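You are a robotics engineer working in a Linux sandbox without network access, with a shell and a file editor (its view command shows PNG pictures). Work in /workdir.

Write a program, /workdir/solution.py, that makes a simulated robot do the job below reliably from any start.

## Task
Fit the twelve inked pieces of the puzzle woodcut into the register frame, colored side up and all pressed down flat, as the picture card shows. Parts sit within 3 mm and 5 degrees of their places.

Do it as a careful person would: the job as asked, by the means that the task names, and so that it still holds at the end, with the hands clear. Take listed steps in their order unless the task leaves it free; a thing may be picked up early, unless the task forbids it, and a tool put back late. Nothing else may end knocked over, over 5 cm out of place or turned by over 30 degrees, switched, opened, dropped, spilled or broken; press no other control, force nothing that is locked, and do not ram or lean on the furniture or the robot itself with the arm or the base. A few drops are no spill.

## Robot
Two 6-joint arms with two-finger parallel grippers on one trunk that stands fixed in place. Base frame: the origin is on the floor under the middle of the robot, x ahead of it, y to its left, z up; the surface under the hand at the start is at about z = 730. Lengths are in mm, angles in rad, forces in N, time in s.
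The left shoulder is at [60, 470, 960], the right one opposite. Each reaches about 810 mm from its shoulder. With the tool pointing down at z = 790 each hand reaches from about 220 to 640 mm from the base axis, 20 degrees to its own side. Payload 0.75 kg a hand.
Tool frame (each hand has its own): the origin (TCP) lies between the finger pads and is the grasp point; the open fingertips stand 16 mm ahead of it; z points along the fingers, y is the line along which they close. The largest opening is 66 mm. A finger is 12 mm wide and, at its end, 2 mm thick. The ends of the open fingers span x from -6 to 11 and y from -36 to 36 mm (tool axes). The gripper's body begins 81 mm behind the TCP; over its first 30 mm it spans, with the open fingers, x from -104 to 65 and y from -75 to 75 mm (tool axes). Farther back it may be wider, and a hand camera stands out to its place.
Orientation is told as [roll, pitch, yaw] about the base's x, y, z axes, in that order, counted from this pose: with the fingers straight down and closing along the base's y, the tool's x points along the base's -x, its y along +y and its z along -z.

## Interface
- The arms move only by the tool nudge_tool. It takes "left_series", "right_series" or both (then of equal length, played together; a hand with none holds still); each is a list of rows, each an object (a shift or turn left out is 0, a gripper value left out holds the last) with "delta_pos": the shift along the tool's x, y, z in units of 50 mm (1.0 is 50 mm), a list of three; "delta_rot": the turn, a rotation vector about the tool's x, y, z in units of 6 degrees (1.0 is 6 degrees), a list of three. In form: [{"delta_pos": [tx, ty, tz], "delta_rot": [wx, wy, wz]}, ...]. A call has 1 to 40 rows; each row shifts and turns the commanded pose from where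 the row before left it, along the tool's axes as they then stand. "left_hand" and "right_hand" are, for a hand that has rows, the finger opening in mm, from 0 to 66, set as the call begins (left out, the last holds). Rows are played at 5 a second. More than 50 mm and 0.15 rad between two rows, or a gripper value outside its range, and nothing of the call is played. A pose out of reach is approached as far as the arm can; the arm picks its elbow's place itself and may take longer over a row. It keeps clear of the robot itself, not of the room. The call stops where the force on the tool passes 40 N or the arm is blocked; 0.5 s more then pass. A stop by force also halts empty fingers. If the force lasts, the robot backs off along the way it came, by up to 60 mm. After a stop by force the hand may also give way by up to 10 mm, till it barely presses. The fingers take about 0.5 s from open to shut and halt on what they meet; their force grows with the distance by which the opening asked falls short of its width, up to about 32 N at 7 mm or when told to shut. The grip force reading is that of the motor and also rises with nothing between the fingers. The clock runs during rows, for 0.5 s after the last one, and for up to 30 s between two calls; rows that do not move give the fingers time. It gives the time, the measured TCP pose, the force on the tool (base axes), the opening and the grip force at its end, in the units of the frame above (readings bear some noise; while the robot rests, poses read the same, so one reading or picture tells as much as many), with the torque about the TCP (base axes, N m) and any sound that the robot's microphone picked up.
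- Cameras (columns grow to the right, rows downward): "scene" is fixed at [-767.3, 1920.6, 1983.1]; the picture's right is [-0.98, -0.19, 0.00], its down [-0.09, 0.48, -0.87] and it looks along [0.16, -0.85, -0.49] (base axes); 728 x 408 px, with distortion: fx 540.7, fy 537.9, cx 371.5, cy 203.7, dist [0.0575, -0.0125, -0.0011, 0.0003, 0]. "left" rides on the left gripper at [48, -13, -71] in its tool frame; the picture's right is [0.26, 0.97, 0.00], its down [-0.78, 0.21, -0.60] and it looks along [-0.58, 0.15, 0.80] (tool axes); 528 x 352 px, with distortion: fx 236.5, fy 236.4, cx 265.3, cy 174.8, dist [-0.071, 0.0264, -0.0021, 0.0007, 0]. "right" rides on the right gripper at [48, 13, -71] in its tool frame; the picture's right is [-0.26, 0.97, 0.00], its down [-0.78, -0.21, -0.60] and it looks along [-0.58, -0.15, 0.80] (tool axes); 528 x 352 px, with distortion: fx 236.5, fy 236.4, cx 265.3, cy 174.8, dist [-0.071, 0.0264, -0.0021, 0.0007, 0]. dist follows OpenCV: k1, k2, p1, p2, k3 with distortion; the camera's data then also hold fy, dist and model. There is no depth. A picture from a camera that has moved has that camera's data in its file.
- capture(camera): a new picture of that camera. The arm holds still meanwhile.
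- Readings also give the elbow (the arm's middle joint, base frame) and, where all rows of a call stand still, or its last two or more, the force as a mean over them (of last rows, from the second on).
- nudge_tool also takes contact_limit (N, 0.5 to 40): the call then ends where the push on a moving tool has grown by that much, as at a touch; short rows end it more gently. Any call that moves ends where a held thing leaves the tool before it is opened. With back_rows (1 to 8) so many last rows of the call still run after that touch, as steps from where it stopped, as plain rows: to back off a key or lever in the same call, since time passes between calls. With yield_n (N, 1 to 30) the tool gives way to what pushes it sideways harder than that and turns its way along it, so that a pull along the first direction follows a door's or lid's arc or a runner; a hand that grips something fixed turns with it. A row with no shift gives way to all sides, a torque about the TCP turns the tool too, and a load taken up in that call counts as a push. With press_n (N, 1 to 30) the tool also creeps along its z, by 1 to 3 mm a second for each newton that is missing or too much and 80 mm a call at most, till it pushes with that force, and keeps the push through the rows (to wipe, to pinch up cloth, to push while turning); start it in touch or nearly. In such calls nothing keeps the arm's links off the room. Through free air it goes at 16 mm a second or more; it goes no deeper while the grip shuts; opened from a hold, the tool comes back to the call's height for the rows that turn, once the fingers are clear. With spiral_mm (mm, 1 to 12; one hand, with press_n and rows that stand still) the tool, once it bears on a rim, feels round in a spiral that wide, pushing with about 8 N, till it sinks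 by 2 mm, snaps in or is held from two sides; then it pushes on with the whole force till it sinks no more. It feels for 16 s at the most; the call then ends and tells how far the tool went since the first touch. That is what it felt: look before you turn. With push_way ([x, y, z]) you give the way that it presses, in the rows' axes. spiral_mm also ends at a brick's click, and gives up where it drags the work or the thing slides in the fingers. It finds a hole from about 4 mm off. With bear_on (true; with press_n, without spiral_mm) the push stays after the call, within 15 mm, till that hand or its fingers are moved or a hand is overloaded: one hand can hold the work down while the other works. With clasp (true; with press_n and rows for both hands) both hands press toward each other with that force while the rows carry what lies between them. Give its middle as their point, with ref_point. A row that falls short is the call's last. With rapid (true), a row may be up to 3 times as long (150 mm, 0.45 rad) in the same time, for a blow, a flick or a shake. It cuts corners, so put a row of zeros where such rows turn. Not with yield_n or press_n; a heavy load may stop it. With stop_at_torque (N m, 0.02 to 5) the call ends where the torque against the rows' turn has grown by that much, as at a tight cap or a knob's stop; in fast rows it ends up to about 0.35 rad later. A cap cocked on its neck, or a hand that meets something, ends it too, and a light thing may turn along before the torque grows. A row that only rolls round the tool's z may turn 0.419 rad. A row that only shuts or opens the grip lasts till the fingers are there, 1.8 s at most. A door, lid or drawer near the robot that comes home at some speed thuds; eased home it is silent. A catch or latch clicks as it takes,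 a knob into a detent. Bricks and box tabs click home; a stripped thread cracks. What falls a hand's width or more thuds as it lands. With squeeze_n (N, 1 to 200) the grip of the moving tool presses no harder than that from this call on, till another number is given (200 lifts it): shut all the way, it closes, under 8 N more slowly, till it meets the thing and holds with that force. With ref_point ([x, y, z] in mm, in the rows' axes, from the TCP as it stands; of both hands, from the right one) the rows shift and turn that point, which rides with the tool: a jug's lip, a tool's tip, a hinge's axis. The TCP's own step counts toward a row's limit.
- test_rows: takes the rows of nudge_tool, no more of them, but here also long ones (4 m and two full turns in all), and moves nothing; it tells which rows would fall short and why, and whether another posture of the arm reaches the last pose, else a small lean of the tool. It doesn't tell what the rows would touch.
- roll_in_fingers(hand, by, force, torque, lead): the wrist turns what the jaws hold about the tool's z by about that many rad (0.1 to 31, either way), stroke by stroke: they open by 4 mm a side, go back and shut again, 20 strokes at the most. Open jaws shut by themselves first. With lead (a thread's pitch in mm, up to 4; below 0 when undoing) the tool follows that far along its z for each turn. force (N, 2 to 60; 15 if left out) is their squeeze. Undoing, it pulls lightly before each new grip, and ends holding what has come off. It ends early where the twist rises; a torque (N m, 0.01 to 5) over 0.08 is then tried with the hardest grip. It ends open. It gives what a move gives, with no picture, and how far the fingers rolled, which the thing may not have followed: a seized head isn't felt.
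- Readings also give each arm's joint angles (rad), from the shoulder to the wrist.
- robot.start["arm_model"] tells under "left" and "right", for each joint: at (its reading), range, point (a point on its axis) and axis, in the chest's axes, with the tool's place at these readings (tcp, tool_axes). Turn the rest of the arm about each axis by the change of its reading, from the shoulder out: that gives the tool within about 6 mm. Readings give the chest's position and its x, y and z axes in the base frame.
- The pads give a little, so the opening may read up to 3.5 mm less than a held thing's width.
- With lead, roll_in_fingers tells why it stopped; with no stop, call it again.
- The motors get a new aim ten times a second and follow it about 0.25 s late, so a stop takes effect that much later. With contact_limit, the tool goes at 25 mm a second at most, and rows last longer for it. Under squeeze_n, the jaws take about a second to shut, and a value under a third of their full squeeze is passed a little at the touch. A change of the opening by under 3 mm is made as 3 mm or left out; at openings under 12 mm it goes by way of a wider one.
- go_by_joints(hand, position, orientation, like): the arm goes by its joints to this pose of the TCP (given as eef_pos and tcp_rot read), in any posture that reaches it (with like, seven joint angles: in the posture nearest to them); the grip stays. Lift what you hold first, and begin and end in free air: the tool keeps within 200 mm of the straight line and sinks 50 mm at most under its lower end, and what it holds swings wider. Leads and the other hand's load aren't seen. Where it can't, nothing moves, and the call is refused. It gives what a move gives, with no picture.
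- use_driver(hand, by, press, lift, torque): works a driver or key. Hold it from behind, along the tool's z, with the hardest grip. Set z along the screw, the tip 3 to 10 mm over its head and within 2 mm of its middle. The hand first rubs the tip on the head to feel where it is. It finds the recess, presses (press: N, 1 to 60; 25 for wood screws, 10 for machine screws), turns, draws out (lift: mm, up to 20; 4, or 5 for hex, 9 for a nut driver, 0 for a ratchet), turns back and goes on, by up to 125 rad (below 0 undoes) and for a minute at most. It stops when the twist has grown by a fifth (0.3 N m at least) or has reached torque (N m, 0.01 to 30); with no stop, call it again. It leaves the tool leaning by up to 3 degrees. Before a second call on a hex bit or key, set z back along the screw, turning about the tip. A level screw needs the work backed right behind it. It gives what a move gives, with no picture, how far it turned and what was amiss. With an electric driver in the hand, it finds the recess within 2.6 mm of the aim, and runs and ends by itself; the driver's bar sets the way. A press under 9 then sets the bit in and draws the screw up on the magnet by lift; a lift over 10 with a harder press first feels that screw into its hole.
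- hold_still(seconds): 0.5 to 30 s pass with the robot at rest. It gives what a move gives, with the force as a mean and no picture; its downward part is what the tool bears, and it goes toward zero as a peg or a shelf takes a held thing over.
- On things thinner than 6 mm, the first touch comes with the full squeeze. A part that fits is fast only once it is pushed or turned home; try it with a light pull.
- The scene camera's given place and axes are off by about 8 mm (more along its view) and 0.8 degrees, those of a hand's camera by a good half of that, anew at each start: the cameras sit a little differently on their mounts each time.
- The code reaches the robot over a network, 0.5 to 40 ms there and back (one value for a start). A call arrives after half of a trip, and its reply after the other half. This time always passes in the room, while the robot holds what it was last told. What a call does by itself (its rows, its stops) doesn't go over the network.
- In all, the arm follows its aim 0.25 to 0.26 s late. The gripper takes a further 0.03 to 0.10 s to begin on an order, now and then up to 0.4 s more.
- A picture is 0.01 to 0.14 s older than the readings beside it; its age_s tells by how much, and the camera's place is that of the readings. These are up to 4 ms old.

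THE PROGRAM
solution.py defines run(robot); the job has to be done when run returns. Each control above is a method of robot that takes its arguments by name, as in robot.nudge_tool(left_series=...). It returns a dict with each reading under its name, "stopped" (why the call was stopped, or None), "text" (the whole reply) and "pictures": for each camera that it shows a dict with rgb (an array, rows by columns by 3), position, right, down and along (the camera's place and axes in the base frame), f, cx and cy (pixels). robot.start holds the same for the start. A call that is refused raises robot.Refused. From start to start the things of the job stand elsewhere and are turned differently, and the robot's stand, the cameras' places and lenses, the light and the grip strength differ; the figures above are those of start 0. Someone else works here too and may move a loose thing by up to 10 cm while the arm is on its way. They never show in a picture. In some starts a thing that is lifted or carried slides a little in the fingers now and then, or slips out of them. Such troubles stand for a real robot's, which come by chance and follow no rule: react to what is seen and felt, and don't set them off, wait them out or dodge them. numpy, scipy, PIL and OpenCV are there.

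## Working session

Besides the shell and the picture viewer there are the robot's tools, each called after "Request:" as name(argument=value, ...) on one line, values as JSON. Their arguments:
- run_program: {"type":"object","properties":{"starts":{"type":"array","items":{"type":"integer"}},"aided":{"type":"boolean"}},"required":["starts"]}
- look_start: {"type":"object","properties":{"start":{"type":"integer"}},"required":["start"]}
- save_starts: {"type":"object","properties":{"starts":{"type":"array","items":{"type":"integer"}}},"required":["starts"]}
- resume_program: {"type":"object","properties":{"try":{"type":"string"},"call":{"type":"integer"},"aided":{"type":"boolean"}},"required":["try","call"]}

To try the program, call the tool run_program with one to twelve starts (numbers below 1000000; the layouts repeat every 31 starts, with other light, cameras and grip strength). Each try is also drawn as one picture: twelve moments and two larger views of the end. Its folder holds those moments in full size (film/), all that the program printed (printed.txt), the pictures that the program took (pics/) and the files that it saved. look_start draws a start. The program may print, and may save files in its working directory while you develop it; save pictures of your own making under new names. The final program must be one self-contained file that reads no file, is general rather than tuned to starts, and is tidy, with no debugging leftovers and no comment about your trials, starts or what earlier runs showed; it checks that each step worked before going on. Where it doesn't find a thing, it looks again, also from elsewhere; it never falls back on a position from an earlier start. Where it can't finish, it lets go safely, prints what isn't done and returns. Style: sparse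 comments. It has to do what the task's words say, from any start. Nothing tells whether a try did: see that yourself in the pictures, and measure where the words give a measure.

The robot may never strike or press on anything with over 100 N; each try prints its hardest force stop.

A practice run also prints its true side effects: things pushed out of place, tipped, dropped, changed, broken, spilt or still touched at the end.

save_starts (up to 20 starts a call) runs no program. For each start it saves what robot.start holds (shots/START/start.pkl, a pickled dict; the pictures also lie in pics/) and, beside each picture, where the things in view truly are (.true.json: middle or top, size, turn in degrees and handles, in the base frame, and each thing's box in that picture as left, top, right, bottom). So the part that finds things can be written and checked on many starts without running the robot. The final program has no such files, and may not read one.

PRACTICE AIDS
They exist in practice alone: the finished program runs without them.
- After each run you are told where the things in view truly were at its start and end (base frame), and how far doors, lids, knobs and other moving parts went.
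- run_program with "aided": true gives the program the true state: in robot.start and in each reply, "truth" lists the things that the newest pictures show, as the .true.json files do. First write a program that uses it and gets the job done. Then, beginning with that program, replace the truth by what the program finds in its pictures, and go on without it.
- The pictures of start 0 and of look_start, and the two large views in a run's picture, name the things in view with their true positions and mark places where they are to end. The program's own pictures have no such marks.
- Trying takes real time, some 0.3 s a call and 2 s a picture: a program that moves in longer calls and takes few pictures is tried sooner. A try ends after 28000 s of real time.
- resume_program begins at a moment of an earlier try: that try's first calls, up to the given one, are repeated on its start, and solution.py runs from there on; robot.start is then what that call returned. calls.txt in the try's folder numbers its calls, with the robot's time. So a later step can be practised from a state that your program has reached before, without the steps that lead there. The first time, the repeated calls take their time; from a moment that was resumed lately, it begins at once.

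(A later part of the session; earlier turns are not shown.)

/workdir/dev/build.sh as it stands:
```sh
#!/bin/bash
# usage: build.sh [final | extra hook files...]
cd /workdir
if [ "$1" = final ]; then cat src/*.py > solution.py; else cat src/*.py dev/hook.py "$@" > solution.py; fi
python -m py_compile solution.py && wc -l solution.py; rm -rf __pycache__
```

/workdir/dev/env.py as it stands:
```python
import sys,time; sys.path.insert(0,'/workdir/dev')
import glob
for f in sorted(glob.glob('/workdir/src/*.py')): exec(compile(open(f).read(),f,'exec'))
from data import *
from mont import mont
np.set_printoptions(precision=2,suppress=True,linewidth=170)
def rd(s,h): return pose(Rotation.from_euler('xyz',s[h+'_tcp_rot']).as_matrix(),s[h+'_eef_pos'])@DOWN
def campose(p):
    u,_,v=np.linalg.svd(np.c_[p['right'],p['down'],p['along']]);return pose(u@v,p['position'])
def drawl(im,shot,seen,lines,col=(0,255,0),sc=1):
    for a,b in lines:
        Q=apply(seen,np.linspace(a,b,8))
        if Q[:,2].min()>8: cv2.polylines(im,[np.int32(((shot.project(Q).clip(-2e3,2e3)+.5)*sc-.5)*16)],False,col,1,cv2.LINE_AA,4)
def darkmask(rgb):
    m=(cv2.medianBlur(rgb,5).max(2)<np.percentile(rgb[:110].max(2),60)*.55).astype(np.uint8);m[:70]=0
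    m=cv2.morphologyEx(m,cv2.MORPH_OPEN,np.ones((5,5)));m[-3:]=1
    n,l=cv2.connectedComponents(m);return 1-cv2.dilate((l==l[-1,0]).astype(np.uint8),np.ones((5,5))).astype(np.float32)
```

```bash
cd /workdir; cat src/b_edges.py src/b_find.py src/e_plan.py
```

```text
# ---------------------------------------------------------------- pictures and edges

NEAR = 150  # Within this distance of the camera, things lie in the hand's shadow.


class Shot:
    """One picture of a hand camera; `free` is 1 where the fingers hide nothing."""

    def __init__(self, picture, hand, opening):
        self.hand, self.opening = hand, opening
        self.rgb = picture['rgb'].astype(np.float32)
        self.focal = np.array([picture['f'], picture['fy']])
        self.centre = np.array([picture['cx'], picture['cy']])
        self.dist = picture['dist']
        self.free = np.ones(self.rgb.shape[:2], np.float32)

    def project(self, points):
        xy = points[..., :2] / np.maximum(points[..., 2:], 1)
        x, y = xy[..., 0], xy[..., 1]
        k1, k2, p1, p2 = self.dist[:4]
        r = np.minimum(x * x + y * y, 2.5)
        bent = xy * (1 + k1 * r + k2 * r * r)[..., None]
        bent += np.stack([2 * p1 * x * y + p2 * (r + 2 * x * x),
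                          p1 * (r + 2 * y * y) + 2 * p2 * x * y], -1).clip(-0.05, 0.05)
        return np.where(points[..., 2:] > 5, bent * self.focal + self.centre, -1000)

    def sample(self, image, pixels):
        count = pixels[..., 0].size
        packed = np.pad(pixels.reshape(-1, 2), ((0, 256 - count % 256), (0, 0)))
        values = cv2.remap(image, packed.reshape(-1, 256, 2).astype(np.float32), None, cv2.INTER_LINEAR)
        return values.reshape((-1,) + image.shape[2:])[:count].reshape(pixels.shape[:-1] + image.shape[2:])

    def colours(self, seen, points, free):
        """The visible ones of a body's points, and their colours."""
        pixels = self.project(apply(seen, points))
        visible = self.sample(free, pixels) > 0.99
        return points[visible], self.sample(self.rgb, pixels)[visible]


def shaded_ink(points, colours, places):
    """A face's main colour, as light and shadow make it at these places."""
    ink = np.median(colours, 0) + 1
    light = colours @ ink / (ink @ ink)
    stray = np.linalg.norm(colours - light[:, None] * ink, axis=1)
    plain = stray <= max(np.percentile(stray, 60), 12)
    nearest = np.argsort(np.square(places[:, None] - points[plain]).sum(-1), axis=1)[:, :24]
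    return np.median(colours[plain][nearest], 1)


def segments(outline, z):
    corners = lifted(outline, z)
    return np.stack([corners, np.roll(corners, -1, 0)], 1)


def face_points(outline, z, step):
    points = grid(np.arange(-120, 120, step), np.arange(-120, 120, step)).reshape(-1, 2)
    return lifted(points[distance(outline, points) < -2.5], z)


LINES = {n: segments(OUTLINE[n], THICK) for n in PIECES}
LINES['frame'] = np.r_[segments(OUTER, RAIL), segments(INNER[::-1], RAIL)]
FACE = {n: face_points(OUTLINE[n], THICK, 3) for n in PIECES}
FACE['frame'] = lifted(np.r_[rim(grown(INNER, 7), 5), rim(grown(INNER, 13), 5)], RAIL)


class Edges:
    """Where a body's edges lie in a picture, searched `reach` pixels around a guess."""

    def __init__(self, shot, seen, lines, face, reach, free):
        runs = []
        for a, b in lines:
            length = np.linalg.norm(b - a)
            step = max(2.5, 6 * np.linalg.norm(apply(seen, (a + b) / 2)) / shot.focal[0])
            count = max(1, round(length / step))
            share = (0.7 + (np.arange(5 * count) + 0.5) / (5 * count) * (length - 1.4)) / length
            runs.append((a + share[:, None] * (b - a)).reshape(count, 5, 3))
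        runs = np.concatenate(runs)
        pixels = shot.project(apply(seen, runs))
        along = pixels[:, -1] - pixels[:, 0]
        length = np.linalg.norm(along, axis=1) + 1e-9
        out = np.c_[-along[:, 1], along[:, 0]] / length[:, None]
        steps = np.arange(-reach - 3, reach + 3.01, 0.5)
        probes = pixels[:, :, None] + steps[:, None] * out[:, None, None]
        profile = np.median(shot.sample(shot.rgb, probes), 1)
        clear = minimum_filter1d(shot.sample(free, probes).min(1), 9, axis=1)[:, 5:-5] > 0.99
        steps = steps[5:-5]

        near = np.linalg.norm(seen[:3, 3]) < NEAR
        ink = (shaded_ink(*face, runs[:, 2]) if near else np.median(face[1], 0)[None])[:, None]
        scale = 0.1 * ink.max(2) + 24
        inner = np.linalg.norm(profile[:, 1:-9] - ink, axis=2) / scale
        outer = np.linalg.norm(profile[:, 9:-1] - ink, axis=2) / scale
        slope = np.linalg.norm(profile[:, 7:-3] - profile[:, 3:-7], axis=2)
        merit = (np.minimum(slope, 50) * np.exp(-inner ** 2 - 0.5 * (steps / reach) ** 2)
                 * (outer > inner + 0.15) * clear)
        merit = merit[:, 1:-1] * (slope[:, 1:-1] >= np.maximum(slope[:, :-2], slope[:, 2:]))
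        i, j = np.arange(len(runs)), merit.argmax(1) + 1
        before, peak, after = slope[i, j - 1], slope[i, j], slope[i, j + 1]
        offset = steps[j] + 0.25 * (before - after) / np.minimum(before - 2 * peak + after, -1e-6)

        visible = clear[:, len(steps) // 2] & (length > 1)
        found = visible & (merit.max(1) > 5)
        self.total, self.visible, self.sides = len(runs), visible.sum(), out[visible]
        self.points, self.out = runs[found, 2], out[found]
        self.pixels = (pixels[:, 2] + offset[:, None] * out)[found]
        self.weight = np.minimum(1, length[found] / 5) * np.minimum(1, merit.max(1)[found] / 20)

    def misfit(self, shot, seen):
        return ((self.pixels - shot.project(apply(seen, self.points))) * self.out).sum(1)

    def support(self, shot, seen):
        """Share of the visible outline that has an edge right on it; less if one direction has few."""
        hits = np.exp(-0.5 * (self.misfit(shot, seen) / 0.7) ** 2)
        ways = np.array([np.cos(np.arange(8) * np.pi / 8), np.sin(np.arange(8) * np.pi / 8)])
        weakest = ((hits @ (self.out @ ways) ** 4 + 1) / (((self.sides @ ways) ** 4).sum(0) + 1.5)).min()
        return min(hits.sum() / max(self.visible, 1), weakest + 0.25)

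    def equations(self, shot, seen, slack=0.5, anchor=None):
        """Robust normal equations for a step in the body's own axes; blur may bias all edges alike."""
        misfit = self.misfit(shot, seen)
        push = np.stack([misfit - self.misfit(shot, seen @ shift(*d)) for d in 0.01 * np.eye(3)], 1) / 0.01
        rows = np.c_[push, np.cross(self.points, push), np.ones(len(push))]
        stray = misfit if anchor is None else self.misfit(shot, anchor)
        weight = self.weight / (1 + (stray / slack) ** 2) / 0.45 ** 2
        h, g = rows.T @ (rows * weight[:, None]), rows.T @ (weight * misfit)
        bias = h[:6, 6] / (h[6, 6] + 1 / 0.25 ** 2)
        return h[:6, :6] - np.outer(bias, h[6, :6]), g[:6] - bias * g[6]


def fit(shot, name, guess, cov, free, expected=None, reaches=(4, 3, 2, 2)):
    """Lays a body's outline on its edges. Gives its pose in the camera and the edges, or None."""
    seen = guess
    expected = guess if expected is None else expected
    for reach in reaches:
        face = shot.colours(seen, FACE[name], free)
        if len(face[0]) < 8:
            return None
        edges = Edges(shot, seen, LINES[name], face, reach, free)
        if len(edges.points) < 6:
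            return None
        for slack in (reach / 2, reach / 4, reach / 4):
            h, g = edges.equations(shot, seen, slack)
            back = twist(inverse(seen) @ expected)
            seen = seen @ motion(back + np.linalg.solve(np.eye(6) + cov @ h, cov @ (g - h @ back)))
    return seen, edges


# ---------------------------------------------------------------- fingers

# One finger in tool axes, with y counted from half the opening.
TIP = np.array([3.8, 0, 15.4])
FINGER_SOLIDS = [
    np.array([(8.9, 0, 15.4), (-1.2, -0.2, 15.4), (18, 23, -33), (-28, 7, -59), (11, 4, -34), (-5, 33, -75)]),
    np.array([(28, 7, -48), (26, 25, -45), (26, 7, -54), (29, 25, -53), (3, 4, -65), (20, 23, -80),
              (17, 10, -33), (22, 21, -39)])]
FINGER_EDGES = np.array([[(14.5, 12.1, -12), (8.9, 0.2, 15.4)], [(8.9, -0.05, 15.4), (-1.25, -0.15, 15.4)],
                         [(-1.25, -0.15, 15.4), (-13.45, 3.1, -20)]])


def finger_lines(opening):
    lines = FINGER_EDGES + (0, opening / 2, 0)
    return np.r_[lines, (lines * (1, -1, 1))[:, ::-1]]


def finger_mask(shot, lens, opening):
    mask = np.zeros(shot.rgb.shape[:2], np.uint8)
    for solid in FINGER_SOLIDS:
        for side in (1, -1):
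            p = apply(inverse(lens), (solid + (0, opening / 2, 0)) * (1, side, 1))
            pixels = p[:, :2] / np.maximum(p[:, 2:], 3) * shot.focal * 0.985 + shot.centre
            cv2.fillConvexPoly(mask, cv2.convexHull(np.int32(pixels.round())), 1)
    return mask


def piece_mask(shot, seen, name, foot=0):
    mask = np.zeros(shot.rgb.shape[:2], np.uint8)
    outline = rim(OUTLINE[name], 15)
    top, bottom = (np.int32(shot.project(apply(seen, lifted(outline, z))).round()) for z in (THICK, foot))
    if min(top.min(), bottom.min()) > -1000:
        cv2.fillPoly(mask, [top], 1)
        for side in np.stack([top, np.roll(top, 1, 0), np.roll(bottom, 1, 0), bottom], 1):
            cv2.fillConvexPoly(mask, side, 1)
    return mask


def beside(mask, margin=2):
    return 1 - cv2.dilate(mask, np.ones((2 * margin + 1,) * 2)).astype(np.float32)


def finger_edges(shot, lens):
    """Edges of the open fingers, from a first guess of the camera's place on the tool."""
    lines, seen = finger_lines(shot.opening), inverse(lens)
    dark = cv2.medianBlur(shot.rgb.max(2), 3) < 0.5 * np.percentile(shot.rgb[:100].max(2), 70)
    signed = np.where(dark, 1, -1).astype(np.float32)
    smooth = cv2.GaussianBlur(signed, (0, 0), 2)
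    points = np.concatenate([np.linspace(a, b, 8)[1:-1] for a, b in lines])
    ahead = np.concatenate([np.linspace(a, b, 8)[2:] for a, b in lines])
    for span, step in ((14, 2), (2, 0.5)):
        moves = np.stack(np.meshgrid(*[np.arange(-span, span + 0.1, step)] * 3), -1).reshape(-1, 1, 3)
        pixels = shot.project(apply(seen, points) + moves)
        along = shot.project(apply(seen, ahead) + moves) - pixels
        out = along[..., ::-1] * (-1, 1) / np.linalg.norm(along, axis=-1, keepdims=True)
        score = (shot.sample(smooth, pixels - 3 * out) - shot.sample(smooth, pixels + 3 * out)).sum(1)
        seen = pose(position=moves[score.argmax(), 0]) @ seen
    ink = np.median(shot.rgb[dark & (finger_mask(shot, inverse(seen), shot.opening) > 0)], 0)
    cov = adjoint(inverse(seen)) @ spread(2, 2, 0.5, 0.5) @ adjoint(inverse(seen)).T
    for reach in (4, 3, 2):
        edges = Edges(shot, seen, lines, (TIP[None], ink[None]), reach, np.ones_like(shot.free))
        for _ in range(3):
            h, g = edges.equations(shot, seen, reach / 3)
            seen = seen @ motion(np.linalg.solve(np.eye(6) + cov @ h, cov @ g))
    return seen, edges


# ---------------------------------------------------------------- finding things by colour

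# Hue (degrees), saturation and brightness, with the table's grey as white.
INKS = {
    'blue': ((205, 240), (0.28, 1), (0.6, 2)),
    'teal': ((155, 198), (0.25, 1), (0.6, 2)),
    'green': ((75, 135), (0.2, 1), (0.55, 2)),
    'yellow': ((46, 66), (0.38, 1), (0.95, 2)),
    'pink': ((292, 343), (0.16, 1), (0.9, 2)),
    'purple': ((250, 286), (0.26, 1), (0.6, 2)),
    'red': ((-10, 16), (0.3, 1), (0.93, 2)),
    'orange': ((22, 41), (0.54, 1), (1.0, 2)),
    'brown': ((0, 24), (0.17, 0.68), (0.42, 0.97)),
    'white': ((0, 360), (0, 0.15), (1.18, 2)),
    'black': ((0, 360), (0, 0.27), (0, 0.66)),
    'grey': ((0, 360), (0, 0.16), (0.68, 1.22)),
    'frame': ((15, 62), (0.13, 0.66), (0.55, 2)),
}


def ink_match(rgb, grey, name):
    """True where colours may be that body's."""
    hsv = cv2.cvtColor(np.float32(rgb / grey).reshape(1, -1, 3), cv2.COLOR_RGB2HSV)[0]
    (h0, h1), (s0, s1), (v0, v1) = INKS[name]
    h, s, v = hsv.T
    return (((h - h0) % 360 <= h1 - h0) & (s >= s0) & (s <= s1) & (v >= v0) & (v <= v1)).reshape(rgb.shape[:-1])


def table_grey(shot, camera):
    points = apply(inverse(camera), lifted(grid(np.arange(260, 640, 12), np.arange(-360, 620, 12)), TABLE))
    pixels = shot.project(points)
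    pixels = pixels[(shot.sample(shot.free, pixels) > 0.99) & (np.linalg.norm(points, axis=-1) < 520)]
    colours = shot.sample(shot.rgb, pixels)
    return colours[(np.ptp(colours, axis=1) < 0.22 * colours.max(1)) & (colours.max(1) > 70)]


def evidence(shot, grey, name):
    """+1 where the picture shows that body's ink, -1 where not. Grey is told from the table by its hatching."""
    match = ink_match(cv2.medianBlur(shot.rgb, 3), grey, name).astype(np.uint8)
    if name == 'grey':
        light = cv2.GaussianBlur(shot.rgb[..., 0] / grey[0], (0, 0), 0.6)
        lines = cv2.morphologyEx(light, cv2.MORPH_TOPHAT, np.ones((5, 5))) * match
        blueness = cv2.blur(np.clip((shot.rgb[..., 2] / grey[2] - light) * match, -0.02, 0.12), (5, 5))
        return np.clip(cv2.blur(np.minimum(lines, 0.12), (5, 5)) * 30 + blueness * 18 - 1.2, -1, 1) * match + match - 1
    if name in ('red', 'brown'):
        match = cv2.morphologyEx(match, cv2.MORPH_CLOSE, np.ones((5, 5)))
    return 2 * match.astype(np.float32) - 1


def stencil(outline, yaw, cell):
    half = int((np.linalg.norm(outline, axis=1).max() + 8) / cell) + 1
    image = np.zeros((2 * half + 1,) * 2, np.uint8)
    corners = apply(turn(2, yaw), lifted(outline, 0))[:, :2] / cell + half
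    cv2.fillPoly(image, [np.int32(corners * 16)], 1, shift=4)
    ring = cv2.dilate(image, cv2.getStructuringElement(cv2.MORPH_ELLIPSE, (7, 7))) - image
    return np.float32(image / image.sum() - 0.7 * (ring / ring.sum()))


def candidates(shot, camera, name, signs, z, centre, radius, yaws, least=0.6):
    """Best level poses of a body, with its foot at height z, in a map of its colour."""
    outline, cell, top = (OUTER, 4.0, RAIL) if name == 'frame' else (OUTLINE[name], 1.5, THICK)
    size = np.linalg.norm(outline, axis=1).max()

    def seen_from_above(middle, reach, step):
        steps = np.arange(-reach, reach + step, step)
        places = grid(steps + middle[0], steps + middle[1])
        points = apply(inverse(camera), lifted(places, z + top))
        near = np.linalg.norm(points, axis=-1) < 2.6 * (camera[2, 3] - z) + 40
        return places, shot.sample(signs, shot.project(points)) * near

    places, plan = seen_from_above(centre, radius + size, 5.0)
    plan = cv2.GaussianBlur(np.maximum(plan, 0), (0, 0), size / 15)
    plan -= 0.7 * cv2.GaussianBlur(plan, (0, 0), size / 5)
    plan[np.linalg.norm(places - centre, axis=-1) > radius + size / 2] = 0
    found = []
    for _ in range(3):
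        peak = np.unravel_index(plan.argmax(), plan.shape)
        if plan[peak] < 0.07:
            break
        plan[np.linalg.norm(places - places[peak], axis=-1) < size] = 0
        spots, patch = seen_from_above(places[peak], 1.5 * size + 12, cell)
        for yaw in yaws:
            shape = stencil(outline, yaw, cell)
            _, score, _, (i, j) = cv2.minMaxLoc(cv2.matchTemplate(patch, shape, cv2.TM_CCORR))
            found.append((score, *spots[j + len(shape) // 2, i + len(shape) // 2], yaw))
    best = []
    for score, x, y, yaw in sorted(found, reverse=True):
        distinct = all(abs(wrap(yaw - yaw_of(m))) > 0.35 or np.hypot(x - m[0, 3], y - m[1, 3]) > size / 2 for m in best)
        if score > max(least, max(found)[0] - 0.3) and distinct and len(best) < 4:
            best.append(flat(x, y, yaw, z))
    return best


# ---------------------------------------------------------------- grasps and room

HOVER = 32.0
LEANS = np.arange(-36, 45, 4) * DEG
BODY = np.array([(-104, 28, -98), (-104, -28, -98), (-104, 28, -150), (-104, -28, -150), (64, 26, -66),
                 (64, -26, -66), (28, 75, -81), (28, -75, -81), (-28, 75, -81), (-28, -75, -81),
                 (28, 60, -45), (28, -60, -45), (-28, 55, -50), (-28, -55, -50),
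                 (35, 35, -200), (35, -35, -200), (-35, 35, -200), (-35, -35, -200)], float)
FINGER_SKIN = np.array([(-1.5, 0, 15.5), (9, 0, 15.5), (-1.5, 2, 15.5), (9, 2, 15.5), (-5, 1, 6), (-4, 6, 6),
                        (11, 6, 6), (-9, 2, -5), (-7, 10, -5), (13, 10, -5)], float)


def finger_points(opening):
    points = FINGER_SKIN + np.multiply.outer(opening, (0, 0.5, 0))[..., None, :]
    return np.concatenate([points, points * (1, -1, 1)], -2)


def placed_points(poses, points):
    return points @ np.swapaxes(poses[..., :3, :3], -1, -2) + poses[..., None, :3, 3]


def pinches(name):
    """Ways to pinch a piece by its sides: (cost, pose of the fingertips' middle, width)."""
    outline = OUTLINE[name]
    points, centre = rim(outline, 0.4), FACE[name].mean(0)[:2]
    sides = np.arctan2(*normals(outline).T[::-1]) - np.pi / 2
    options = []
    for angle in np.unique(np.round(np.r_[sides, np.arange(0, np.pi, 6 * DEG)] % np.pi, 2)):
        x, y = apply(turn(2, -angle), lifted(points - centre, 0))[:, :2].T

        def rate(middle):
            strip = np.abs(x - middle) <= 5
            if not strip.any():
                return np.inf, 0, 0
            cost, touch, flats = 0, [], 0
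            for side in (1, -1):
                xs, ys = x[strip] - middle, side * y[strip]
                top = xs[ys > ys.max() - 0.15]
                outer = ys[np.abs(xs - xs[ys.argmax()]) > 2.5]
                slope = np.arctan((ys.max() - outer.max()) / 2.5) if len(outer) else 1.0
                if np.ptp(top) >= 5:
                    flats += 1
                elif np.abs(top).max() < 4.2:
                    cost += 0.7 + (slope / (35 * DEG)) ** 2
                else:
                    cost += 0.3 + (slope / (11 * DEG)) ** 2
                touch.append((top.min(), top.max()))
            apart = max(0, touch[0][0] - touch[1][1], touch[1][0] - touch[0][1])
            width = np.ptp(y[strip])
            cost += (apart / max(width, 1) / 0.25) ** 2 + (flats == 0)
            return cost, (y[strip].max() + y[strip].min()) / 2, width

        middles = np.arange(-30, 31, 1.5)
        rated = np.array([rate(m) for m in middles])
        for i in range(1, len(middles) - 1):
            cost = rated[i - 1:i + 2, 0].max() + (middles[i] / 14) ** 2
            if cost < 8 and 14 < rated[i, 2] and rated[i - 1:i + 2, 2].max() < 56:
                options.append((cost + max(0, rated[i, 2] - 50) / 10, angle, middles[i], rated[i, 1], rated[i, 2]))
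    kept = []
    for o in sorted(options):
        if all(abs(wrap(2 * (o[1] - k[1]))) > 16 * DEG or abs(o[2] - k[2]) > 7 for k in kept):
            kept.append(o)
    return [(cost, flat(*centre, angle) @ shift(middle, y, THICK), width) for cost, angle, middle, y, width in kept]


class Grasps:
    """All grasps of a piece: tool poses in its axes. The tool leans only about the line of closing."""

    def __init__(self, name):
        rows = []
        for cost, middle, width in pinches(name):
            for flip in (0, np.pi):
                for lean in LEANS:
                    depth = 6.5 - 2.5 * abs(np.sin(lean))
                    tool = middle @ shift(z=-depth) @ turn(2, flip) @ turn(1, -lean) @ DOWN @ shift(*-TIP)
                    # A positive lean lowers the camera and flattens its view.
                    awkward = (lean / (20 * DEG)) ** 2 if lean > 0 else (lean / (36 * DEG)) ** 2
                    rows.append((cost + awkward, tool, width))
        self.cost, self.tool, self.width = map(np.array, zip(*rows))
        self.opening = np.minimum(self.width + 14, 66)


def stances():
    """Tool poses whose shut fingertips touch the origin, and how awkward they are."""
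    for yaw in np.arange(0, 360, 15) * DEG:
        for lean in np.arange(-48, 33, 4) * DEG:
            tip = TIP - (5.2 * np.sign(lean), 0, 0)
            yield (lean / (30 * DEG)) ** 2, turn(2, yaw) @ turn(1, -lean) @ DOWN @ shift(*-tip)


STANCE_COST, STANCES = map(np.array, zip(*stances()))


def strain(q):
    """How uneasy postures are: 0 at ease, infinite out of range."""
    q = np.nan_to_num(q, nan=9.0)
    room = np.minimum(q - LOWEST, HIGHEST - q)
    cost = (np.maximum(0, 0.95 - q[..., 2]) / 0.25) ** 2 + (np.maximum(0, 0.15 - room[..., 1]) / 0.09) ** 2
    cost += (np.maximum(0, 0.3 - room[..., 5]) / 0.15) ** 2 + (np.maximum(0, 0.6 - q[..., 4]) / 0.25) ** 2
    fine = (room.min(-1) > 0.02) & (room[..., 5] > 0.1) & (q[..., 2] > 0.48) & (q[..., 4] > 0.25)
    return np.where(fine & (np.abs(q[..., 3]) < 1.6), cost, np.inf)


class Room:
    """Heights of what stands on the table, and the card."""

    CORNER, CELL = np.array([100, -700]), 1.0

    def __init__(self, eyes, without=None, margin=2):
        model, self.card = eyes.model, eyes.card
        self.heights = np.full((1500, 850), TABLE, np.float32)
        frame = model.where('frame')
        if self.card is None:
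            self.card = frame @ shift(y=160)
        self._raise(frame, OUTER, TABLE + RAIL)
        self._raise(frame, INNER, TABLE + FLOOR)
        others = [n for n in PIECES if n in model.base and n != without and n not in model.holder]
        for top, n in sorted((apply(model.where(n), LINES[n][:, 0])[:, 2].max(), n) for n in others):
            self._raise(model.where(n), OUTLINE[n], top)
        self.heights = cv2.dilate(self.heights, cv2.getStructuringElement(cv2.MORPH_ELLIPSE, (2 * margin + 1,) * 2))

    def _raise(self, where, outline, height):
        corners = (apply(where, lifted(outline, THICK / 2))[:, :2] - self.CORNER) / self.CELL
        cv2.fillPoly(self.heights, [np.int32(corners * 16)], float(height), shift=4)

    def above(self, points):
        cell = np.round((points[..., :2] - self.CORNER) / self.CELL).astype(int)
        rows, columns = self.heights.shape
        return points[..., 2] - self.heights[cell[..., 1].clip(0, rows - 1), cell[..., 0].clip(0, columns - 1)]

    def before_card(self, points):
        p = apply(inverse(self.card @ CARD_SLOPE), points)
        return np.maximum(np.maximum(p[..., 2], np.abs(p[..., 0]) - 220), p[..., 1] - 315)

    def hand_cost(self, tools, opening):
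        """Cost of how near the hand's body comes to the card and the table."""
        body = placed_points(tools, BODY)
        gap = np.minimum(self.before_card(body).min(-1), body[..., 2].min(-1) - TABLE - 22)
        gap = np.minimum(gap, self.before_card(placed_points(tools, finger_points(opening))).min(-1) + 6)
        return np.where(gap > 10, (np.maximum(0, 25 - gap) / 12) ** 2, np.inf)

    def finger_cost(self, tools, width, opening):
        gap = np.minimum(*[self.above(placed_points(tools, finger_points(w))).min(-1) for w in (width, opening)])
        return np.where(gap > 0.5, 0.0, np.inf)


def reach_cost(model, room, hand, tools, opening):
    low, high = (strain(model.joints_for(hand, shift(z=z) @ tools)) for z in (-2, HOVER + 12))
    return np.maximum(low, high) + room.hand_cost(tools, opening)
```

```bash
cd /workdir; cat dev/n.sh; cat dev/show.py; cat dev/t_fit.py; cat dev/x_noise.py; ls runs | tail -20
```

```text
#!/bin/bash
# n.sh RUN call0 call1 [grep -v pattern]
awk -v a=$2 -v b=$3 '{c=substr($1,2)+0; if(c>=a&&c<=b)print}' /workdir/runs/$1*/notes.txt | grep -vE "${4:-^$}" | sed -E 's/ +/ /g; s/\[ /[/g; s/ \]/]/g; s/-0\. /0 /g; s/\. / /g; s/ [0-9]+s\]/]/; s/ \| missed \{\}//' | cut -c1-170
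from env import *
import os
def log(run): return pickle.load(open(glob.glob(f'/workdir/runs/{run}*/log.pkl')[0],'rb'))
def revive(e):
    p=dict(e['pic']);p['rgb']=cv2.imdecode(p['rgb'],1);sh=Shot(p,e['h'],e['width']);sh.q=e['q']
    ey=Eyes();m=ey.model
    for k,v in e['model'].items(): setattr(m,k,dict(v) if isinstance(v,dict) else v.astype(float))
    ey.grey=dict(e['grey']);ey.card=e['card'];ey.table={h:np.zeros((3000,3)) for h in HANDS}
    return ey,sh
def draw(e,sc=1,prior=True):
    ey,sh=revive(e);m=ey.model;im=cv2.resize(np.uint8(sh.rgb),None,fx=sc,fy=sc,interpolation=cv2.INTER_CUBIC)
    if prior and ey.grey:
        for n in m.base: drawl(im,sh,m.sight(sh.hand,n)[0],LINES[n],(255,0,255),sc)
        ey.read(sh)
        for n,f in sh.seen.items(): drawl(im,sh,m.sight(sh.hand,n)[0],LINES[n],(0,255,0),sc)
    return im
if __name__=='__main__':
    P={e['n']:e for e in log(sys.argv[1]) if e['kind']=='pic'};ns=[int(a) for a in sys.argv[2:]];sc=float(os.environ.get('SC',1))
    mont([draw(P[n],sc,not os.environ.get('RAW')) for n in ns],min(len(ns),int(os.environ.get('COLS',3))),labels=ns)
from show import *
np.set_printoptions(precision=2,suppress=True)
for run in sys.argv[1:]:
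  LL=log(run)
  for h in HANDS:
    E=[e for e in LL if e['kind']=='play' and e['h']==h and e['free'] and len(e['path'])>1]
    if len(E)<30: continue
    res=np.array([(e['q']-backward(h,e['aim'])-sag(h,e['q']))*1e3 for e in E]);S=np.array([sag(h,e['q'])*1e3 for e in E])
    last=np.array([e['path'][-1]-e['path'][max(0,len(e['path'])-4)] for e in E]);want=np.array([e['path'][-1]-e['start'] for e in E])
    out=[]
    for j in range(6):
        m=(np.abs(want[:,j])>.03)&(last[:,j]*want[:,j]>0)&(np.abs(res[:,j])<40);w=np.sign(want[m,j]);s=S[m,j]
        A=np.c_[w*0+1,-w,s-(20 if j==1 else 7),-w*(s-(20 if j==1 else 7))] if j in(1,2) else np.c_[w*0+1,-w]
        x=np.linalg.lstsq(A,res[m,j],rcond=None)[0];out.append(f"j{j+1} {x} sd{(res[m,j]-A@x).std():.1f}")
    print(run,h,len(E),' '.join(out))

def run(robot):
    job = Job(Tap(robot)); h = 'right'; arm = job.arms[h]; out = {}
    for P in (shift(620, -470, 790) @ DOWN, shift(430, -130, 790) @ turn(2, 1.2) @ DOWN):
        arm.reset(backward(h, shift(z=30) @ P)); q = backward(h, P); tip = apply(P, TIP); az = np.arctan2(*(tip - SHOULDER[h])[1::-1])
        print('q3', q[2].round(2))
        def start(up, pitch): return shift(z=up) @ shift(*tip) @ turn(2, az) @ turn(1, pitch * DEG) @ turn(2, -az) @ shift(*-tip) @ P
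        def lin(n): arm.play(np.linspace(arm.q, q, n + 1)[1:], False)
        def byj():
            c = q - sag(h, q) + np.sign(q - arm.q) * (np.abs(q - arm.q) > 0.004) * FRICTION; aim = forward(h, c)
            arm.note(robot.go_by_joints(hand=h, position=aim[:3, 3].tolist(), orientation=Rotation.from_matrix((aim @ DOWN)[:3, :3]).as_euler('xyz').tolist(), like=np.insert(q, 2, 0).tolist())); arm.aim = aim
        for key, S, f in (('slide', start(14, 0), lambda: arm.slide(P, False)), ('joints', start(14, 0), byj), ('joints+', start(14, 1.3), byj),
                          ('lin3 +', start(14, 1.3), lambda: lin(3)), ('lin3 -', start(14, -1.3), lambda: lin(3)),
                          ('lin1 +', start(14, 1.3), lambda: lin(1)), ('slide+', start(14, 1.3), lambda: arm.slide(P, False))):
            E = []
            for i in range(10):
                arm.slide(shift(z=12) @ S, False); arm.slide(S, False); w = q - arm.q; f()
                E.append(np.r_[apply(turn(2, -az), arm.error(P)), (arm.q - q)[[1, 2, 4]] * 1e3, w[[1, 2, 4]] * 1e3])
            E = np.array(E); print(key, 'mean', E.mean(0)[:6], 'sd', E.std(0)[:3].round(2).tolist(), E.std(0)[3:6], 'want', E.mean(0)[6:].round())
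007_start17
007_start18
007_start19
007_start5
007_start6
007_start7
007_start8
007_start9
008_start3
009_start3
010_start3
011_start3
012_start3
013_start3
014_start3
015_start3
015_start4
016_start3
017_start3
018_start3
```

```bash
cd /workdir; dev/n.sh 015_start3 40 100 | cut -c1-190
```

```text
[41 p18] grip 66 -> 65.9 0.0
[43 p19] grip 0 -> 0.0 23.3
[44 p20] SURVEY: missing []
[44 p20] PLAN grey left g 9 cost 0.6 w 34.7 lean 0 at [466.5 138 730 0 0 -138.9] stage None
[45 p20] travel right err [1.5 -0.1 2.6] q [0.18, -0.32, 2.24, -0.04, 1.2, 0.13]
[46 p20] travel left err [0.3 0.3 2.4] q [0.69, 0.78, 1.23, -0.03, 1.09, 1.37]
[47 p21] look left seen frame yellow grey red
[47 p21] place grey at [465.7 137.6 730 0 0 -139.3] true [473 137 739.] yaw -139.0 tilt 0
[48 p21] slide by [0 0.6 -34.1] err [0.2 -0.5 0.2] F [0.3, 0.7, 1.7]
[49 p21] slide C by [-0.2 0.5 -12.2] err [0.7 0.1 0.9] F [0.8, -1.1, 1.8]
[50 p21] grip 0 -> 33.6 33.1
[51 p21] slide by [0 0 40.] err [-0.7 0.6 -4.3] F [1.0, 0.1, -4.2]
[52 p22] look left seen frame yellow grey red
[52 p22] hold grey change [-0.3 0.2 -0.1 0.2 -0.1 0.2] at [465.3 138.3 765.6 -0.3 0.5 -139.2] true [472 137 774.] yaw -139.0 tilt 1
[53 p22] travel left err [-0.7 0.1 -1.7] q [0.93, 0.77, 1.29, -0.03, 1.05, 2.48]
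[54 p23] look left seen purple yellow grey blue | missed {'frame': 0.2}
[54 p23] hold grey change [-0.2 0 -0.1 -0.1 0.1 0.1] off [-0.3 -0.7 29.2 -0.1 0 0.1] true [381 52 777.] yaw -90.0 tilt 0
[54 p23] entry grey [2.2 2.3 0.] gap 3.2
[55 p23] slide by [3 -2.5 -13.4] err [1 0.3 1.1] F [-2.9, 3.3, 1.9]
[56 p24] look left seen purple yellow grey blue | missed {'frame': 0.17}
[56 p24] hold grey change [-0.1 -0.1 0.1 0 0.4 -0.2] off [1.9 3.2 17.1 0 0.3 -0.1] true [385 50 765.] yaw -90.0 tilt 0
[56 p24] entry grey [2.2 2.3 0.] gap 3.2
[57 p24] slide C by [-0.9 -0.3 -12.8] err [-0.6 -0.6 0.6] F [0.8, -0.5, 1.1]
[58 p24] slide C by [0.6 0.6 -4.1] err [-0.6 0.4 -0.3] F [-3.6, 3.8, 2.7]
[59 p25] look left seen purple yellow grey | missed {'frame': 0.14}
[59 p25] hold grey change [0 0.3 -0.2 0.2 0 -0.1] off [1.8 1.9 0.3 0.2 0.1 -0.2] true [384 50 748.] yaw -90.0 tilt 0
[59 p25] SINK grey 0.8
[60 p25] slide C by [-4.3 4.2 0.5] err [1.5 -1.9 -0.3] F [7.1, -8.5, -4.1]
[61 p25] grip 45.6 -> 45.4 0.0
[62 p25] slide by [0 0 38.] err [-0.5 0.3 -2.2] F [1.1, -0.3, -3.2]
[63 p26] look left seen frame purple orange yellow grey blue
[63 p26] RELEASED grey off [-0.6 -0.8 0 0 0 -0.] true [381 53 748.] yaw -90.0 tilt 0
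[63 p26] entry blue [1.2 2.2 0.] gap 3.2
[63 p26] PLAN blue left g 28 cost 1.4 w 23.2 lean -8 at [328.5 325 730 0 0 87.9] stage None
[64 p26] travel left err [0.8 -0.2 1.6] q [0.63, 0.27, 2.19, -0.2, 0.72, -0.78]
[65 p27] look left seen frame orange yellow grey blue
[65 p27] place blue at [328.9 325.2 730 0 0 87.4] true [337 325 739.] yaw 87.0 tilt 0
[66 p27] slide by [-0.1 0.3 -33.5] err [-2 -0.8 -1.3] F [-1.2, 1.7, 2.1]
[67 p27] slide C by [2 0.8 -10.7] err [0.2 -0.9 -0.5] F [0.9, -0.7, 1.6]
[68 p27] grip 0 -> 0.0 26.0
[68 p27] TROUBLE the grip is wrong
[69 p27] slide by [0 0 44.9] err [-0.3 -0.6 0.2] F [-0.3, 0.3, -3.8]
[70 p27] travel left err [0.8 -1.2 1.7] q [0.52, 0.08, 2.22, -0.03, 0.79, -0.72]
[71 p28] look left seen purple orange | missed {'blue': 1.0}
[71 p28] refit blue False
[71 p28] find_tipped blue False
[71 p28] SPOT blue False unknown true [261 390 739.] yaw 85.0 tilt 0
[72 p28] travel left err [0 2 0.7] q [0.52, -0.09, 2.04, -0.08, 1.2, -0.69]
[73 p29] look left seen purple orange
[73 p29] refit blue False
[73 p29] refit blue False
[73 p29] find_tipped blue False
[73 p29] SPOT blue False unknown true [261 390 739.] yaw 85.0 tilt 0
[74 p29] travel left err [1.5 -0.1 2.4] q [0.26, -0.12, 2.28, -0.03, 0.92, -0.71]
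[75 p30] look left seen purple grey | missed {'yellow': 0.32}
[75 p30] refit blue False
[75 p30] refit blue True
[75 p30] find_tipped blue True
[75 p30] SPOT blue True at [259.7 388.3 732.2 -29.8 -9.2 87.2] true [261 390 739.] yaw 85.0 tilt 0
[75 p30] located blue at [259.7 388.3 732.2 -29.8 -9.2 87.2] true [261 390 739.] yaw 85.0 tilt 0
[75 p30] entry blue [1.5 2.2 0.] gap 3.2
[75 p30] PLAN blue left g 66 cost 2.2 w 23.6 lean -24 at [259.7 388.3 732.2 -29.8 -9.2 87.2] stage None
[76 p30] travel left err [0.5 0.6 -1.3] q [0.86, -0.0, 2.72, -0.95, 0.47, 0.41]
[77 p31] look left seen yellow | missed {'blue': 0.88}
[77 p31] SPOT blue True at [253 389.9 730 0 0 85.2] true [261 390 739.] yaw 85.0 tilt 0
[77 p31] MOVED blue at [253 389.9 730 0 0 85.2] true [261 390 739.] yaw 85.0 tilt 0
[77 p31] entry blue [1.5 2.2 0.] gap 3.2
[77 p31] PLAN blue left g 68 cost 2.0 w 23.6 lean -16 at [253 389.9 730 0 0 85.2] stage None
[78 p31] travel left err [-1.3 0.2 -0.6] q [0.69, 0.13, 2.48, -0.33, 0.71, -0.5]
[79 p32] look left seen yellow blue
[79 p32] place blue at [253.3 390.1 730 0 0 85.3] true [261 390 739.] yaw 85.0 tilt 0
[80 p32] slide by [1.6 0.1 -31.7] err [0.2 -0.1 0.1] F [1.4, -1.4, 1.6]
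[81 p32] slide C by [-0.2 0.1 -12.1] err [-0.2 0.3 -0.6] F [-2.2, 1.6, 3.0]
[82 p32] grip 0 -> 22.1 32.8
[83 p32] slide by [0 0 40.] err [0.6 -1.3 1.] F [0.3, -0.2, -4.3]
[84 p33] look left seen blue
[84 p33] hold blue change [0.6 -0.1 -0.2 0.1 -0.2 2.] at [254 389.3 770.7 -0.1 0.1 87.3] true [262 389 780.] yaw 87.0 tilt 0
[86 p33] travel left err [-0.3 1.7 -0.1] q [0.94, 0.74, 1.36, 0.16, 0.77, 2.59]
[87 p34] look left seen frame yellow blue
[87 p34] hold blue change [0.1 0.4 -0.1 -0.1 0 0.1] off [-1.6 0.1 30.7 -0.1 0.3 0.] true [375 -9 779.] yaw -90.0 tilt 1
[87 p34] entry blue [1.5 2.3 0.] gap 3.2
[88 p34] slide by [2.1 -3.1 -5.7] err [0.9 -0.5 0.4] F [-3.9, 4.7, 0.6]
[89 p35] look left seen frame yellow grey blue
[89 p35] hold blue change [0.1 -0.2 0.1 0 0.1 -0.] off [2.1 3 25.4 0 0.1 0.1] true [377 -13 773.] yaw -90.0 tilt 0
[89 p35] entry blue [1.5 2.2 0.] gap 3.2
[90 p35] slide C by [-0.7 0.6 -11.9] err [0.8 -1.2 1.7] F [0.4, -0.2, 1.9]
[91 p35] slide C by [-0.8 1.2 -14.4] err [0 -0.4 0.1] F [-3.2, 4.6, 0.9]
[92 p36] look left seen frame grey blue
[92 p36] hold blue change [-0.1 0.4 0 -0.1 0.3 0.] off [1.8 2.6 0.9 -0.1 0.3 0.] true [377 -13 749.] yaw -90.0 tilt 0
[92 p36] SINK blue 0.8
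[93 p36] slide C by [-5.1 4.2 -0.1] err [1.8 -1 -0.2] F [6.2, -6.7, -2.1]
[94 p36] grip 34.1 -> 33.9 0.1
[95 p36] slide by [0 0 38.] err [0.2 -0.8 -1.8] F [1.7, -2.0, -4.3]
[96 p37] look left seen frame yellow grey blue
[96 p37] RELEASED blue off [-1.3 -0.7 0 0 0 0.3] true [374 -10 748.] yaw -90.0 tilt 0
[96 p37] entry teal [-1.3 5.3 0.] gap 2.2
[96 p37] PLAN teal right g 172 cost 1.7 w 55.2 lean -20 at [554.2 -56.7 730 0 0 159.3] stage None
[97 p37] travel left err [0.4 0.2 2.] q [0.19, -0.33, 2.24, -0.03, 1.18, 0.26]
[98 p37] travel right err [2.7 -0.6 3.5] q [0.63, 1.04, 0.78, 0.18, 1.02, 2.43]
[99 p38] look right seen frame teal white
[99 p38] place teal at [554.4 -56.6 730 0 0 159.1] true [560 -59 739.] yaw 159.0 tilt 0
[100 p38] slide by [-2.3 1.2 -34.9] err [3.5 2.5 4.3] F [3.0, 2.3, 0.8]
```

```bash
cd /workdir; dev/n.sh 015_start3 100 900 | grep -E "SINK|RELEASED|DRAG|PRESS|entry|TROUBLE|end" | awk '{k=$3$4; if(k==last && $3=="entry"){prev=$0} else {if(prev!="")print prev; prev=$0}; last=k} END{print prev}' | cut -c1-110 | head -150
```

```text
[108 p41] entry teal [-1.3 5 0.] gap 2.2
[111 p42] SINK teal None
[115 p44] entry teal [-1.2 4.2 0.] gap 2.18
[117 p45] SINK teal None
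[121 p47] entry teal [-1.2 4 0.] gap 2.2
[123 p48] SINK teal None
[127 p50] entry teal [-1.2 4 0.] gap 2.2
[129 p51] SINK teal None
[133 p53] entry teal [-1.3 4 0.] gap 2.2
[135 p54] SINK teal None
[139 p56] entry teal [-1.2 4 0.] gap 2.2
[142 p57] SINK teal 6.9822779561775405
[146 p58] RELEASED teal off [-1.2 3.2 0.1 0 0 0.2] true [391 -71 748.] yaw -90.0 tilt 0
[157 p62] entry green [2.2 2.5 0.] gap 3.2
[160 p63] SINK green 9.793178733407444
[164 p64] RELEASED green off [4.2 1.6 0 0 0 -2.1] true [410 36 748.] yaw -92.0 tilt 0
[166 p65] entry brown [1 6 0.] gap -0.1
[166 p65] DRAG green [-4.5 7.5 0.] off [4.2 1.7 0 0 0 -2.1]
[174 p67] entry brown [0.8 6 0.] gap 0.32
[174 p67] DRAG teal [-6.3 -4 0.] off [-1.2 3.1 0.1 0 0 0.3]
[193 p73] entry brown [1.2 6 0.] gap 0.8
[196 p74] SINK brown 8.72486951358053
[200 p75] RELEASED brown off [1.6 1.2 0.1 0 0 -0.8] true [398 -25 748.] yaw -91.0 tilt 0
[212 p79] entry orange [-2.5 -2.5 0.] gap 3.4
[215 p80] SINK orange 0.8
[219 p81] RELEASED orange off [0.8 0.6 0.1 0 0 0.] true [471 -62 748.] yaw -90.0 tilt 0
[219 p81] entry yellow [0.5 2 0.] gap -0.8
[219 p81] DRAG teal [-6.9 0.8 0.] off [0.8 3.4 0.1 0 0 -0.]
[227 p83] entry yellow [0.5 0.8 0.] gap 0.4
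[227 p83] DRAG brown [-4.7 2.1 0.] off [1.5 1.3 0.1 0 0 -0.7]
[235 p85] entry yellow [0.5 0.8 0.] gap 0.4
[235 p85] DRAG orange [2.4 -2.3 0.] off [0.8 0.7 0.1 0 0 -0.]
[256 p91] entry yellow [0.3 0.8 0.] gap 0.4
[259 p92] SINK yellow 9.275593899244654
[263 p93] RELEASED yellow off [-0.9 -0.2 0.1 0 0 -1.] true [437 -72 748.] yaw -91.0 tilt 0
[275 p97] entry purple [-3 -2.2 0.] gap 3.2
[278 p98] SINK purple 0.8
[282 p99] RELEASED purple off [-3.3 -0.6 0.1 0 0 -1.5] true [473 13 748.] yaw -92.0 tilt 0
[282 p99] entry black [-1 2 0.] gap -1.46
[282 p99] DRAG purple [3.3 -6.7 0.] off [-3.3 -0.6 0.1 0 0 -1.5]
[290 p101] entry black [-1 2.2 0.] gap -1.44
[290 p101] DRAG green [-5 4.2 0.] off [1.2 1.8 0.1 0 0 -2.3]
[307 p104] TROUBLE the fingers do not get down
[365 p132] TROUBLE it is not to be seen
[414 p156] TROUBLE it is not to be seen
[417 p157] entry black [-0.7 2.5 0.] gap -1.7
[417 p157] DRAG purple [3.3 -6.7 0.] off [-3.4 -0.6 0.1 0 0 -1.5]
[425 p159] entry black [0.2 2.2 0.] gap -1.64
[425 p159] DRAG green [-6.6 2.2 0.] off [-0.2 3.1 0.2 0 0 -2.2]
[444 p165] entry black [-0.2 2.2 0.] gap -1.66
[446 p166] SINK black None
[450 p168] entry black [0.3 2.5 0.] gap -1.82
[452 p169] SINK black None
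[456 p171] entry black [0.7 2.5 0.5] gap -1.8
[458 p172] SINK black None
[462 p174] entry black [0 2.8 0.] gap -2.18
[465 p175] SINK black None
[469 p177] entry black [1 2.8 0.] gap -1.9
[471 p178] SINK black None
[475 p180] entry black [1 2.5 0.] gap -1.98
[477 p181] SINK black None
[479 p182] TROUBLE it does not go in
[485 p183] RELEASED black at [473.6 171.4 730 0 0 -90.1] true [480 169 739.] yaw -90.0 tilt 0
[485 p183] entry black [1.3 2.8 0.] gap -2.04
[485 p183] DRAG green [-8.2 2.5 0.] off [0.1 4.8 0.1 0 0 -1.6]
[493 p185] entry black [1.5 1.7 0.] gap -1.1
[493 p185] DRAG purple [2.5 -3.5 0.] off [-0.3 0.4 0.1 0 0 -0.6]
[512 p191] entry black [1 2 0.] gap -1.2
[515 p192] SINK black None
[519 p194] entry black [1 2 0.] gap -1.2
[522 p195] SINK black None
[526 p197] entry black [1 2 0.] gap -1.2
[528 p198] SINK black None
[532 p200] entry black [1 2 0.] gap -1.2
[535 p201] SINK black None
[539 p203] entry black [1 2 0.] gap -1.2
[542 p204] SINK black None
[546 p206] entry black [2.5 1.8 0.] gap -1.1
[549 p207] SINK black 0.8
[553 p208] RELEASED black off [1.1 0.5 0.1 0 0 -0.6] true [464 62 748.] yaw -91.0 tilt 0
[555 p209] entry white [0 0.2 -1.] gap -0.4
[555 p209] DRAG brown [-4.6 2.3 0.] off [1.6 1.3 0.1 0 0 -1.]
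[563 p211] entry white [0 0.2 -0.5] gap -0.36
[563 p211] DRAG yellow [0.4 -4.3 0.] off [-0.8 -0.3 0.1 0 0 -1.]
[571 p213] entry white [0.8 0.5 -0.5] gap 0.1
[571 p213] DRAG orange [2.2 -2.3 0.] off [0.7 0.8 0.1 0 0 0.2]
[579 p215] entry white [0.8 0.5 -0.5] gap 0.1
[579 p215] DRAG purple [2.6 0.9 0.] off [1.7 0.8 0.1 0 0 0.1]
[601 p221] entry white [0.8 0.5 -0.5] gap 0.1
[603 p222] SINK white None
[607 p224] entry white [0.8 0.5 -0.5] gap 0.14
[609 p225] SINK white None
[613 p227] entry white [0.8 0.2 -0.5] gap 0.28
[615 p228] SINK white None
[619 p230] entry white [0.7 0 -1.] gap 0.5
[621 p231] SINK white None
[625 p233] entry white [0.8 0 -0.5] gap 0.5
[628 p234] SINK white 9.08283190296379
[632 p235] RELEASED white off [0.8 -0.5 0.1 0 0 -0.2] true [444 -26 748.] yaw -90.0 tilt 0
[632 p235] DRAG blue [10.5 2 0.] off [1.7 -9 0.1 0 0 -0.7]
[640 p237] entry red [1.2 1 0.] gap 0.5
[640 p237] DRAG green [-4.3 2.8 0.] off [0 1 0.1 0 0 1.5]
[650 p240] entry red [1.2 1 0.] gap 0.4
[650 p240] DRAG black [2.2 4.2 0.] off [0.9 0.5 0.1 0 0 -0.5]
[658 p242] entry red [1 1.2 0.] gap 0.42
[658 p242] DRAG purple [2.2 -2.1 0.] off [0.9 0.9 0.1 0 0 0.]
[680 p248] entry red [1 1 0.5] gap 0.4
[683 p249] SINK red 8.892454688714679
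[687 p250] RELEASED red off [0.8 0.3 0.1 0 0 1.2] true [456 45 748.] yaw -88.0 tilt 0
[689 p251] entry pink [1 0.5 -0.5] gap 0.3
[689 p251] DRAG red [-1.5 4.2 0.] off [0.8 0.3 0.1 0 0 1.3]
[697 p253] entry pink [0.8 0.3 0.] gap 0.3
[697 p253] DRAG brown [-3.5 1.5 0.] off [1 0.1 0.1 0 0 -0.9]
[705 p255] entry pink [0.8 0.8 0.] gap 0.4
[705 p255] DRAG green [-2.7 2.7 0.] off [-0.3 -0.4 0.1 0 0 0.2]
[713 p257] entry pink [0.8 0.3 0.] gap 0.3
[713 p257] DRAG white [0.7 -2.7 0.] off [0.7 -0.3 0.1 0 0 -0.8]
[734 p263] entry pink [1.3 0.5 0.] gap 0.9
[737 p264] SINK pink 9.235358759466976
[740 p265] RELEASED pink off [0 -0.9 0.1 0 0 -0.7] true [442 15 748.] yaw -91.0 tilt 0
[740 p265] PRESS grey [0 0 0.] off [-0.6 -0.8 0.1 0 0 0.2]
[745 p266] PRESS blue [0 0 0.] off [-0.5 0.2 0.1 0 0 0.2]
[750 p267] PRESS teal [0 0 0.] off [1 -0.3 0.1 0 0 0.1]
[755 p268] PRESS green [0 0 0.] off [-0.3 -0.8 0.1 0 0 0.2]
[760 p269] PRESS brown [0 0 0.] off [0.9 -0.1 0.1 0 0 0.3]
[765 p270] PRESS orange [0 0 0.] off [1.1 0.6 0.1 0 -0.1 0.1]
[770 p271] PRESS yellow [0 0 0.] off [1 0.6 0.1 0 0 0.]
[775 p272] PRESS purple [0 0 0.] off [1.8 0.6 0.1 0 0 -0.1]
[780 p273] PRESS black [0 0 0.] off [0.4 0.4 0.1 0 0 -1.]
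[785 p274] PRESS white [0 0 0.] off [1.6 0.9 0.1 0 0 -0.]
[790 p275] PRESS red [0 0 0.] off [0 -0.1 0.1 0 0 0.4]
[795 p276] PRESS pink [0 0 0.] off [-0.1 -0.6 0.1 0 0 -0.7]
[807 p280] end grey off [-0.7 -0.9 0.1 0 0 0.1]
[807 p280] end blue off [-0.4 0.3 0 0 -0.1 0.4]
[807 p280] end teal off [0.8 -0.4 0.1 0 0 0.]
[807 p280] end green off [-0.3 -0.6 0.1 0 0 0.1]
[807 p280] end brown off [0.3 0.1 0.1 0 0 0.2]
[807 p280] end yellow off [0.6 0.5 0.1 0 0 0.3]
[807 p280] end white off [1.2 1 0.1 0 0 -0.2]
[807 p280] end pink off [-1.1 0.2 0.1 0 0 -0.4]
[807 p280] end red off [-0.5 0.1 0.1 0 0 -0.2]
[807 p280] end black off [0 0.3 0.1 0 0 0.2]
[807 p280] end purple off [1.5 0.6 0.1 0 0 0.1]
[807 p280] end orange off [0.6 0.7 0.1 0 0 0.1]
```

```bash
cd /workdir/dev; export OMP_NUM_THREADS=1 OPENBLAS_NUM_THREADS=1; cat env.py; ./build.sh; python t_fit.py 015_start3 015_start4 014_start3 013_start3
```

```text
import sys,time; sys.path.insert(0,'/workdir/dev')
import glob
for f in sorted(glob.glob('/workdir/src/*.py')): exec(compile(open(f).read(),f,'exec'))
from data import *
from mont import mont
np.set_printoptions(precision=2,suppress=True,linewidth=170)
def rd(s,h): return pose(Rotation.from_euler('xyz',s[h+'_tcp_rot']).as_matrix(),s[h+'_eef_pos'])@DOWN
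def campose(p):
    u,_,v=np.linalg.svd(np.c_[p['right'],p['down'],p['along']]);return pose(u@v,p['position'])
def drawl(im,shot,seen,lines,col=(0,255,0),sc=1):
    for a,b in lines:
        Q=apply(seen,np.linspace(a,b,8))
        if Q[:,2].min()>8: cv2.polylines(im,[np.int32(((shot.project(Q).clip(-2e3,2e3)+.5)*sc-.5)*16)],False,col,1,cv2.LINE_AA,4)
def darkmask(rgb):
    m=(cv2.medianBlur(rgb,5).max(2)<np.percentile(rgb[:110].max(2),60)*.55).astype(np.uint8);m[:70]=0
    m=cv2.morphologyEx(m,cv2.MORPH_OPEN,np.ones((5,5)));m[-3:]=1
    n,l=cv2.connectedComponents(m);return 1-cv2.dilate((l==l[-1,0]).astype(np.uint8),np.ones((5,5))).astype(np.float32)
1853 solution.py
015_start3 left 181 j1 [-0.02  2.48] sd2.0 j2 [ 3.73 15.98  0.24  0.74] sd3.0 j3 [-0.3   5.98 -0.38  0.04] sd5.3 j4 [-0.88  2.43] sd2.5 j5 [0.3  3.99] sd4.8 j6 [0.12 2.65] sd3.7
015_start3 right 165 j1 [0.07 1.66] sd1.9 j2 [ 3.37 16.57  0.28  0.85] sd3.1 j3 [-2.11  5.47  1.33  0.54] sd5.3 j4 [-0.73  2.66] sd2.8 j5 [-0.02  2.13] sd4.8 j6 [0.56 2.84] sd3.9
015_start4 left 505 j1 [-0.48  2.95] sd2.6 j2 [ 5.2  16.44  0.53  0.84] sd4.9 j3 [ 1.31  7.52 -2.04 -0.42] sd6.7 j4 [0.23 2.  ] sd2.6 j5 [0.69 2.54] sd5.6 j6 [-0.2   1.87] sd3.9
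015_start4 right 680 j1 [-6.47  1.79] sd5.4 j2 [-4.82 15.68  1.49  0.56] sd11.4 j3 [-31.8    2.67   7.33  -0.07] sd12.7 j4 [3.75 3.8 ] sd5.1 j5 [12.86 -0.56] sd16.4 j6 [-13.77   1.23] sd9.0
014_start3 right 243 j1 [0. 0.] sdnan j2 [ 239.66 -219.2    41.23  -40.21] sd2.3 j3 [ 615.79  616.77 -222.97 -220.32] sd3.0 j4 [0. 0.] sdnan j5 [1.08 1.27] sd4.0 j6 [0. 0.] sdnan
numpy/_core/_methods.py:222: RuntimeWarning: Degrees of freedom <= 0 for slice
  ret = _var(a, axis=axis, dtype=dtype, out=out, ddof=ddof,
numpy/_core/_methods.py:180: RuntimeWarning: invalid value encountered in divide
  arrmean = um.true_divide(arrmean, div, out=arrmean,
numpy/_core/_methods.py:214: RuntimeWarning: invalid value encountered in scalar divide
  ret = ret.dtype.type(ret / rcount)
Traceback (most recent call last):
  File "/workdir/dev/t_fit.py", line 4, in <module>
    LL=log(run)
  File "/workdir/dev/show.py", line 3, in log
    def log(run): return pickle.load(open(glob.glob(f'/workdir/runs/{run}*/log.pkl')[0],'rb'))
                                          ~~~~~~~~~~~~~~~~~~~~~~~~~~~~~~~~~~~~~~~~~~^^^
IndexError: list index out of range
```

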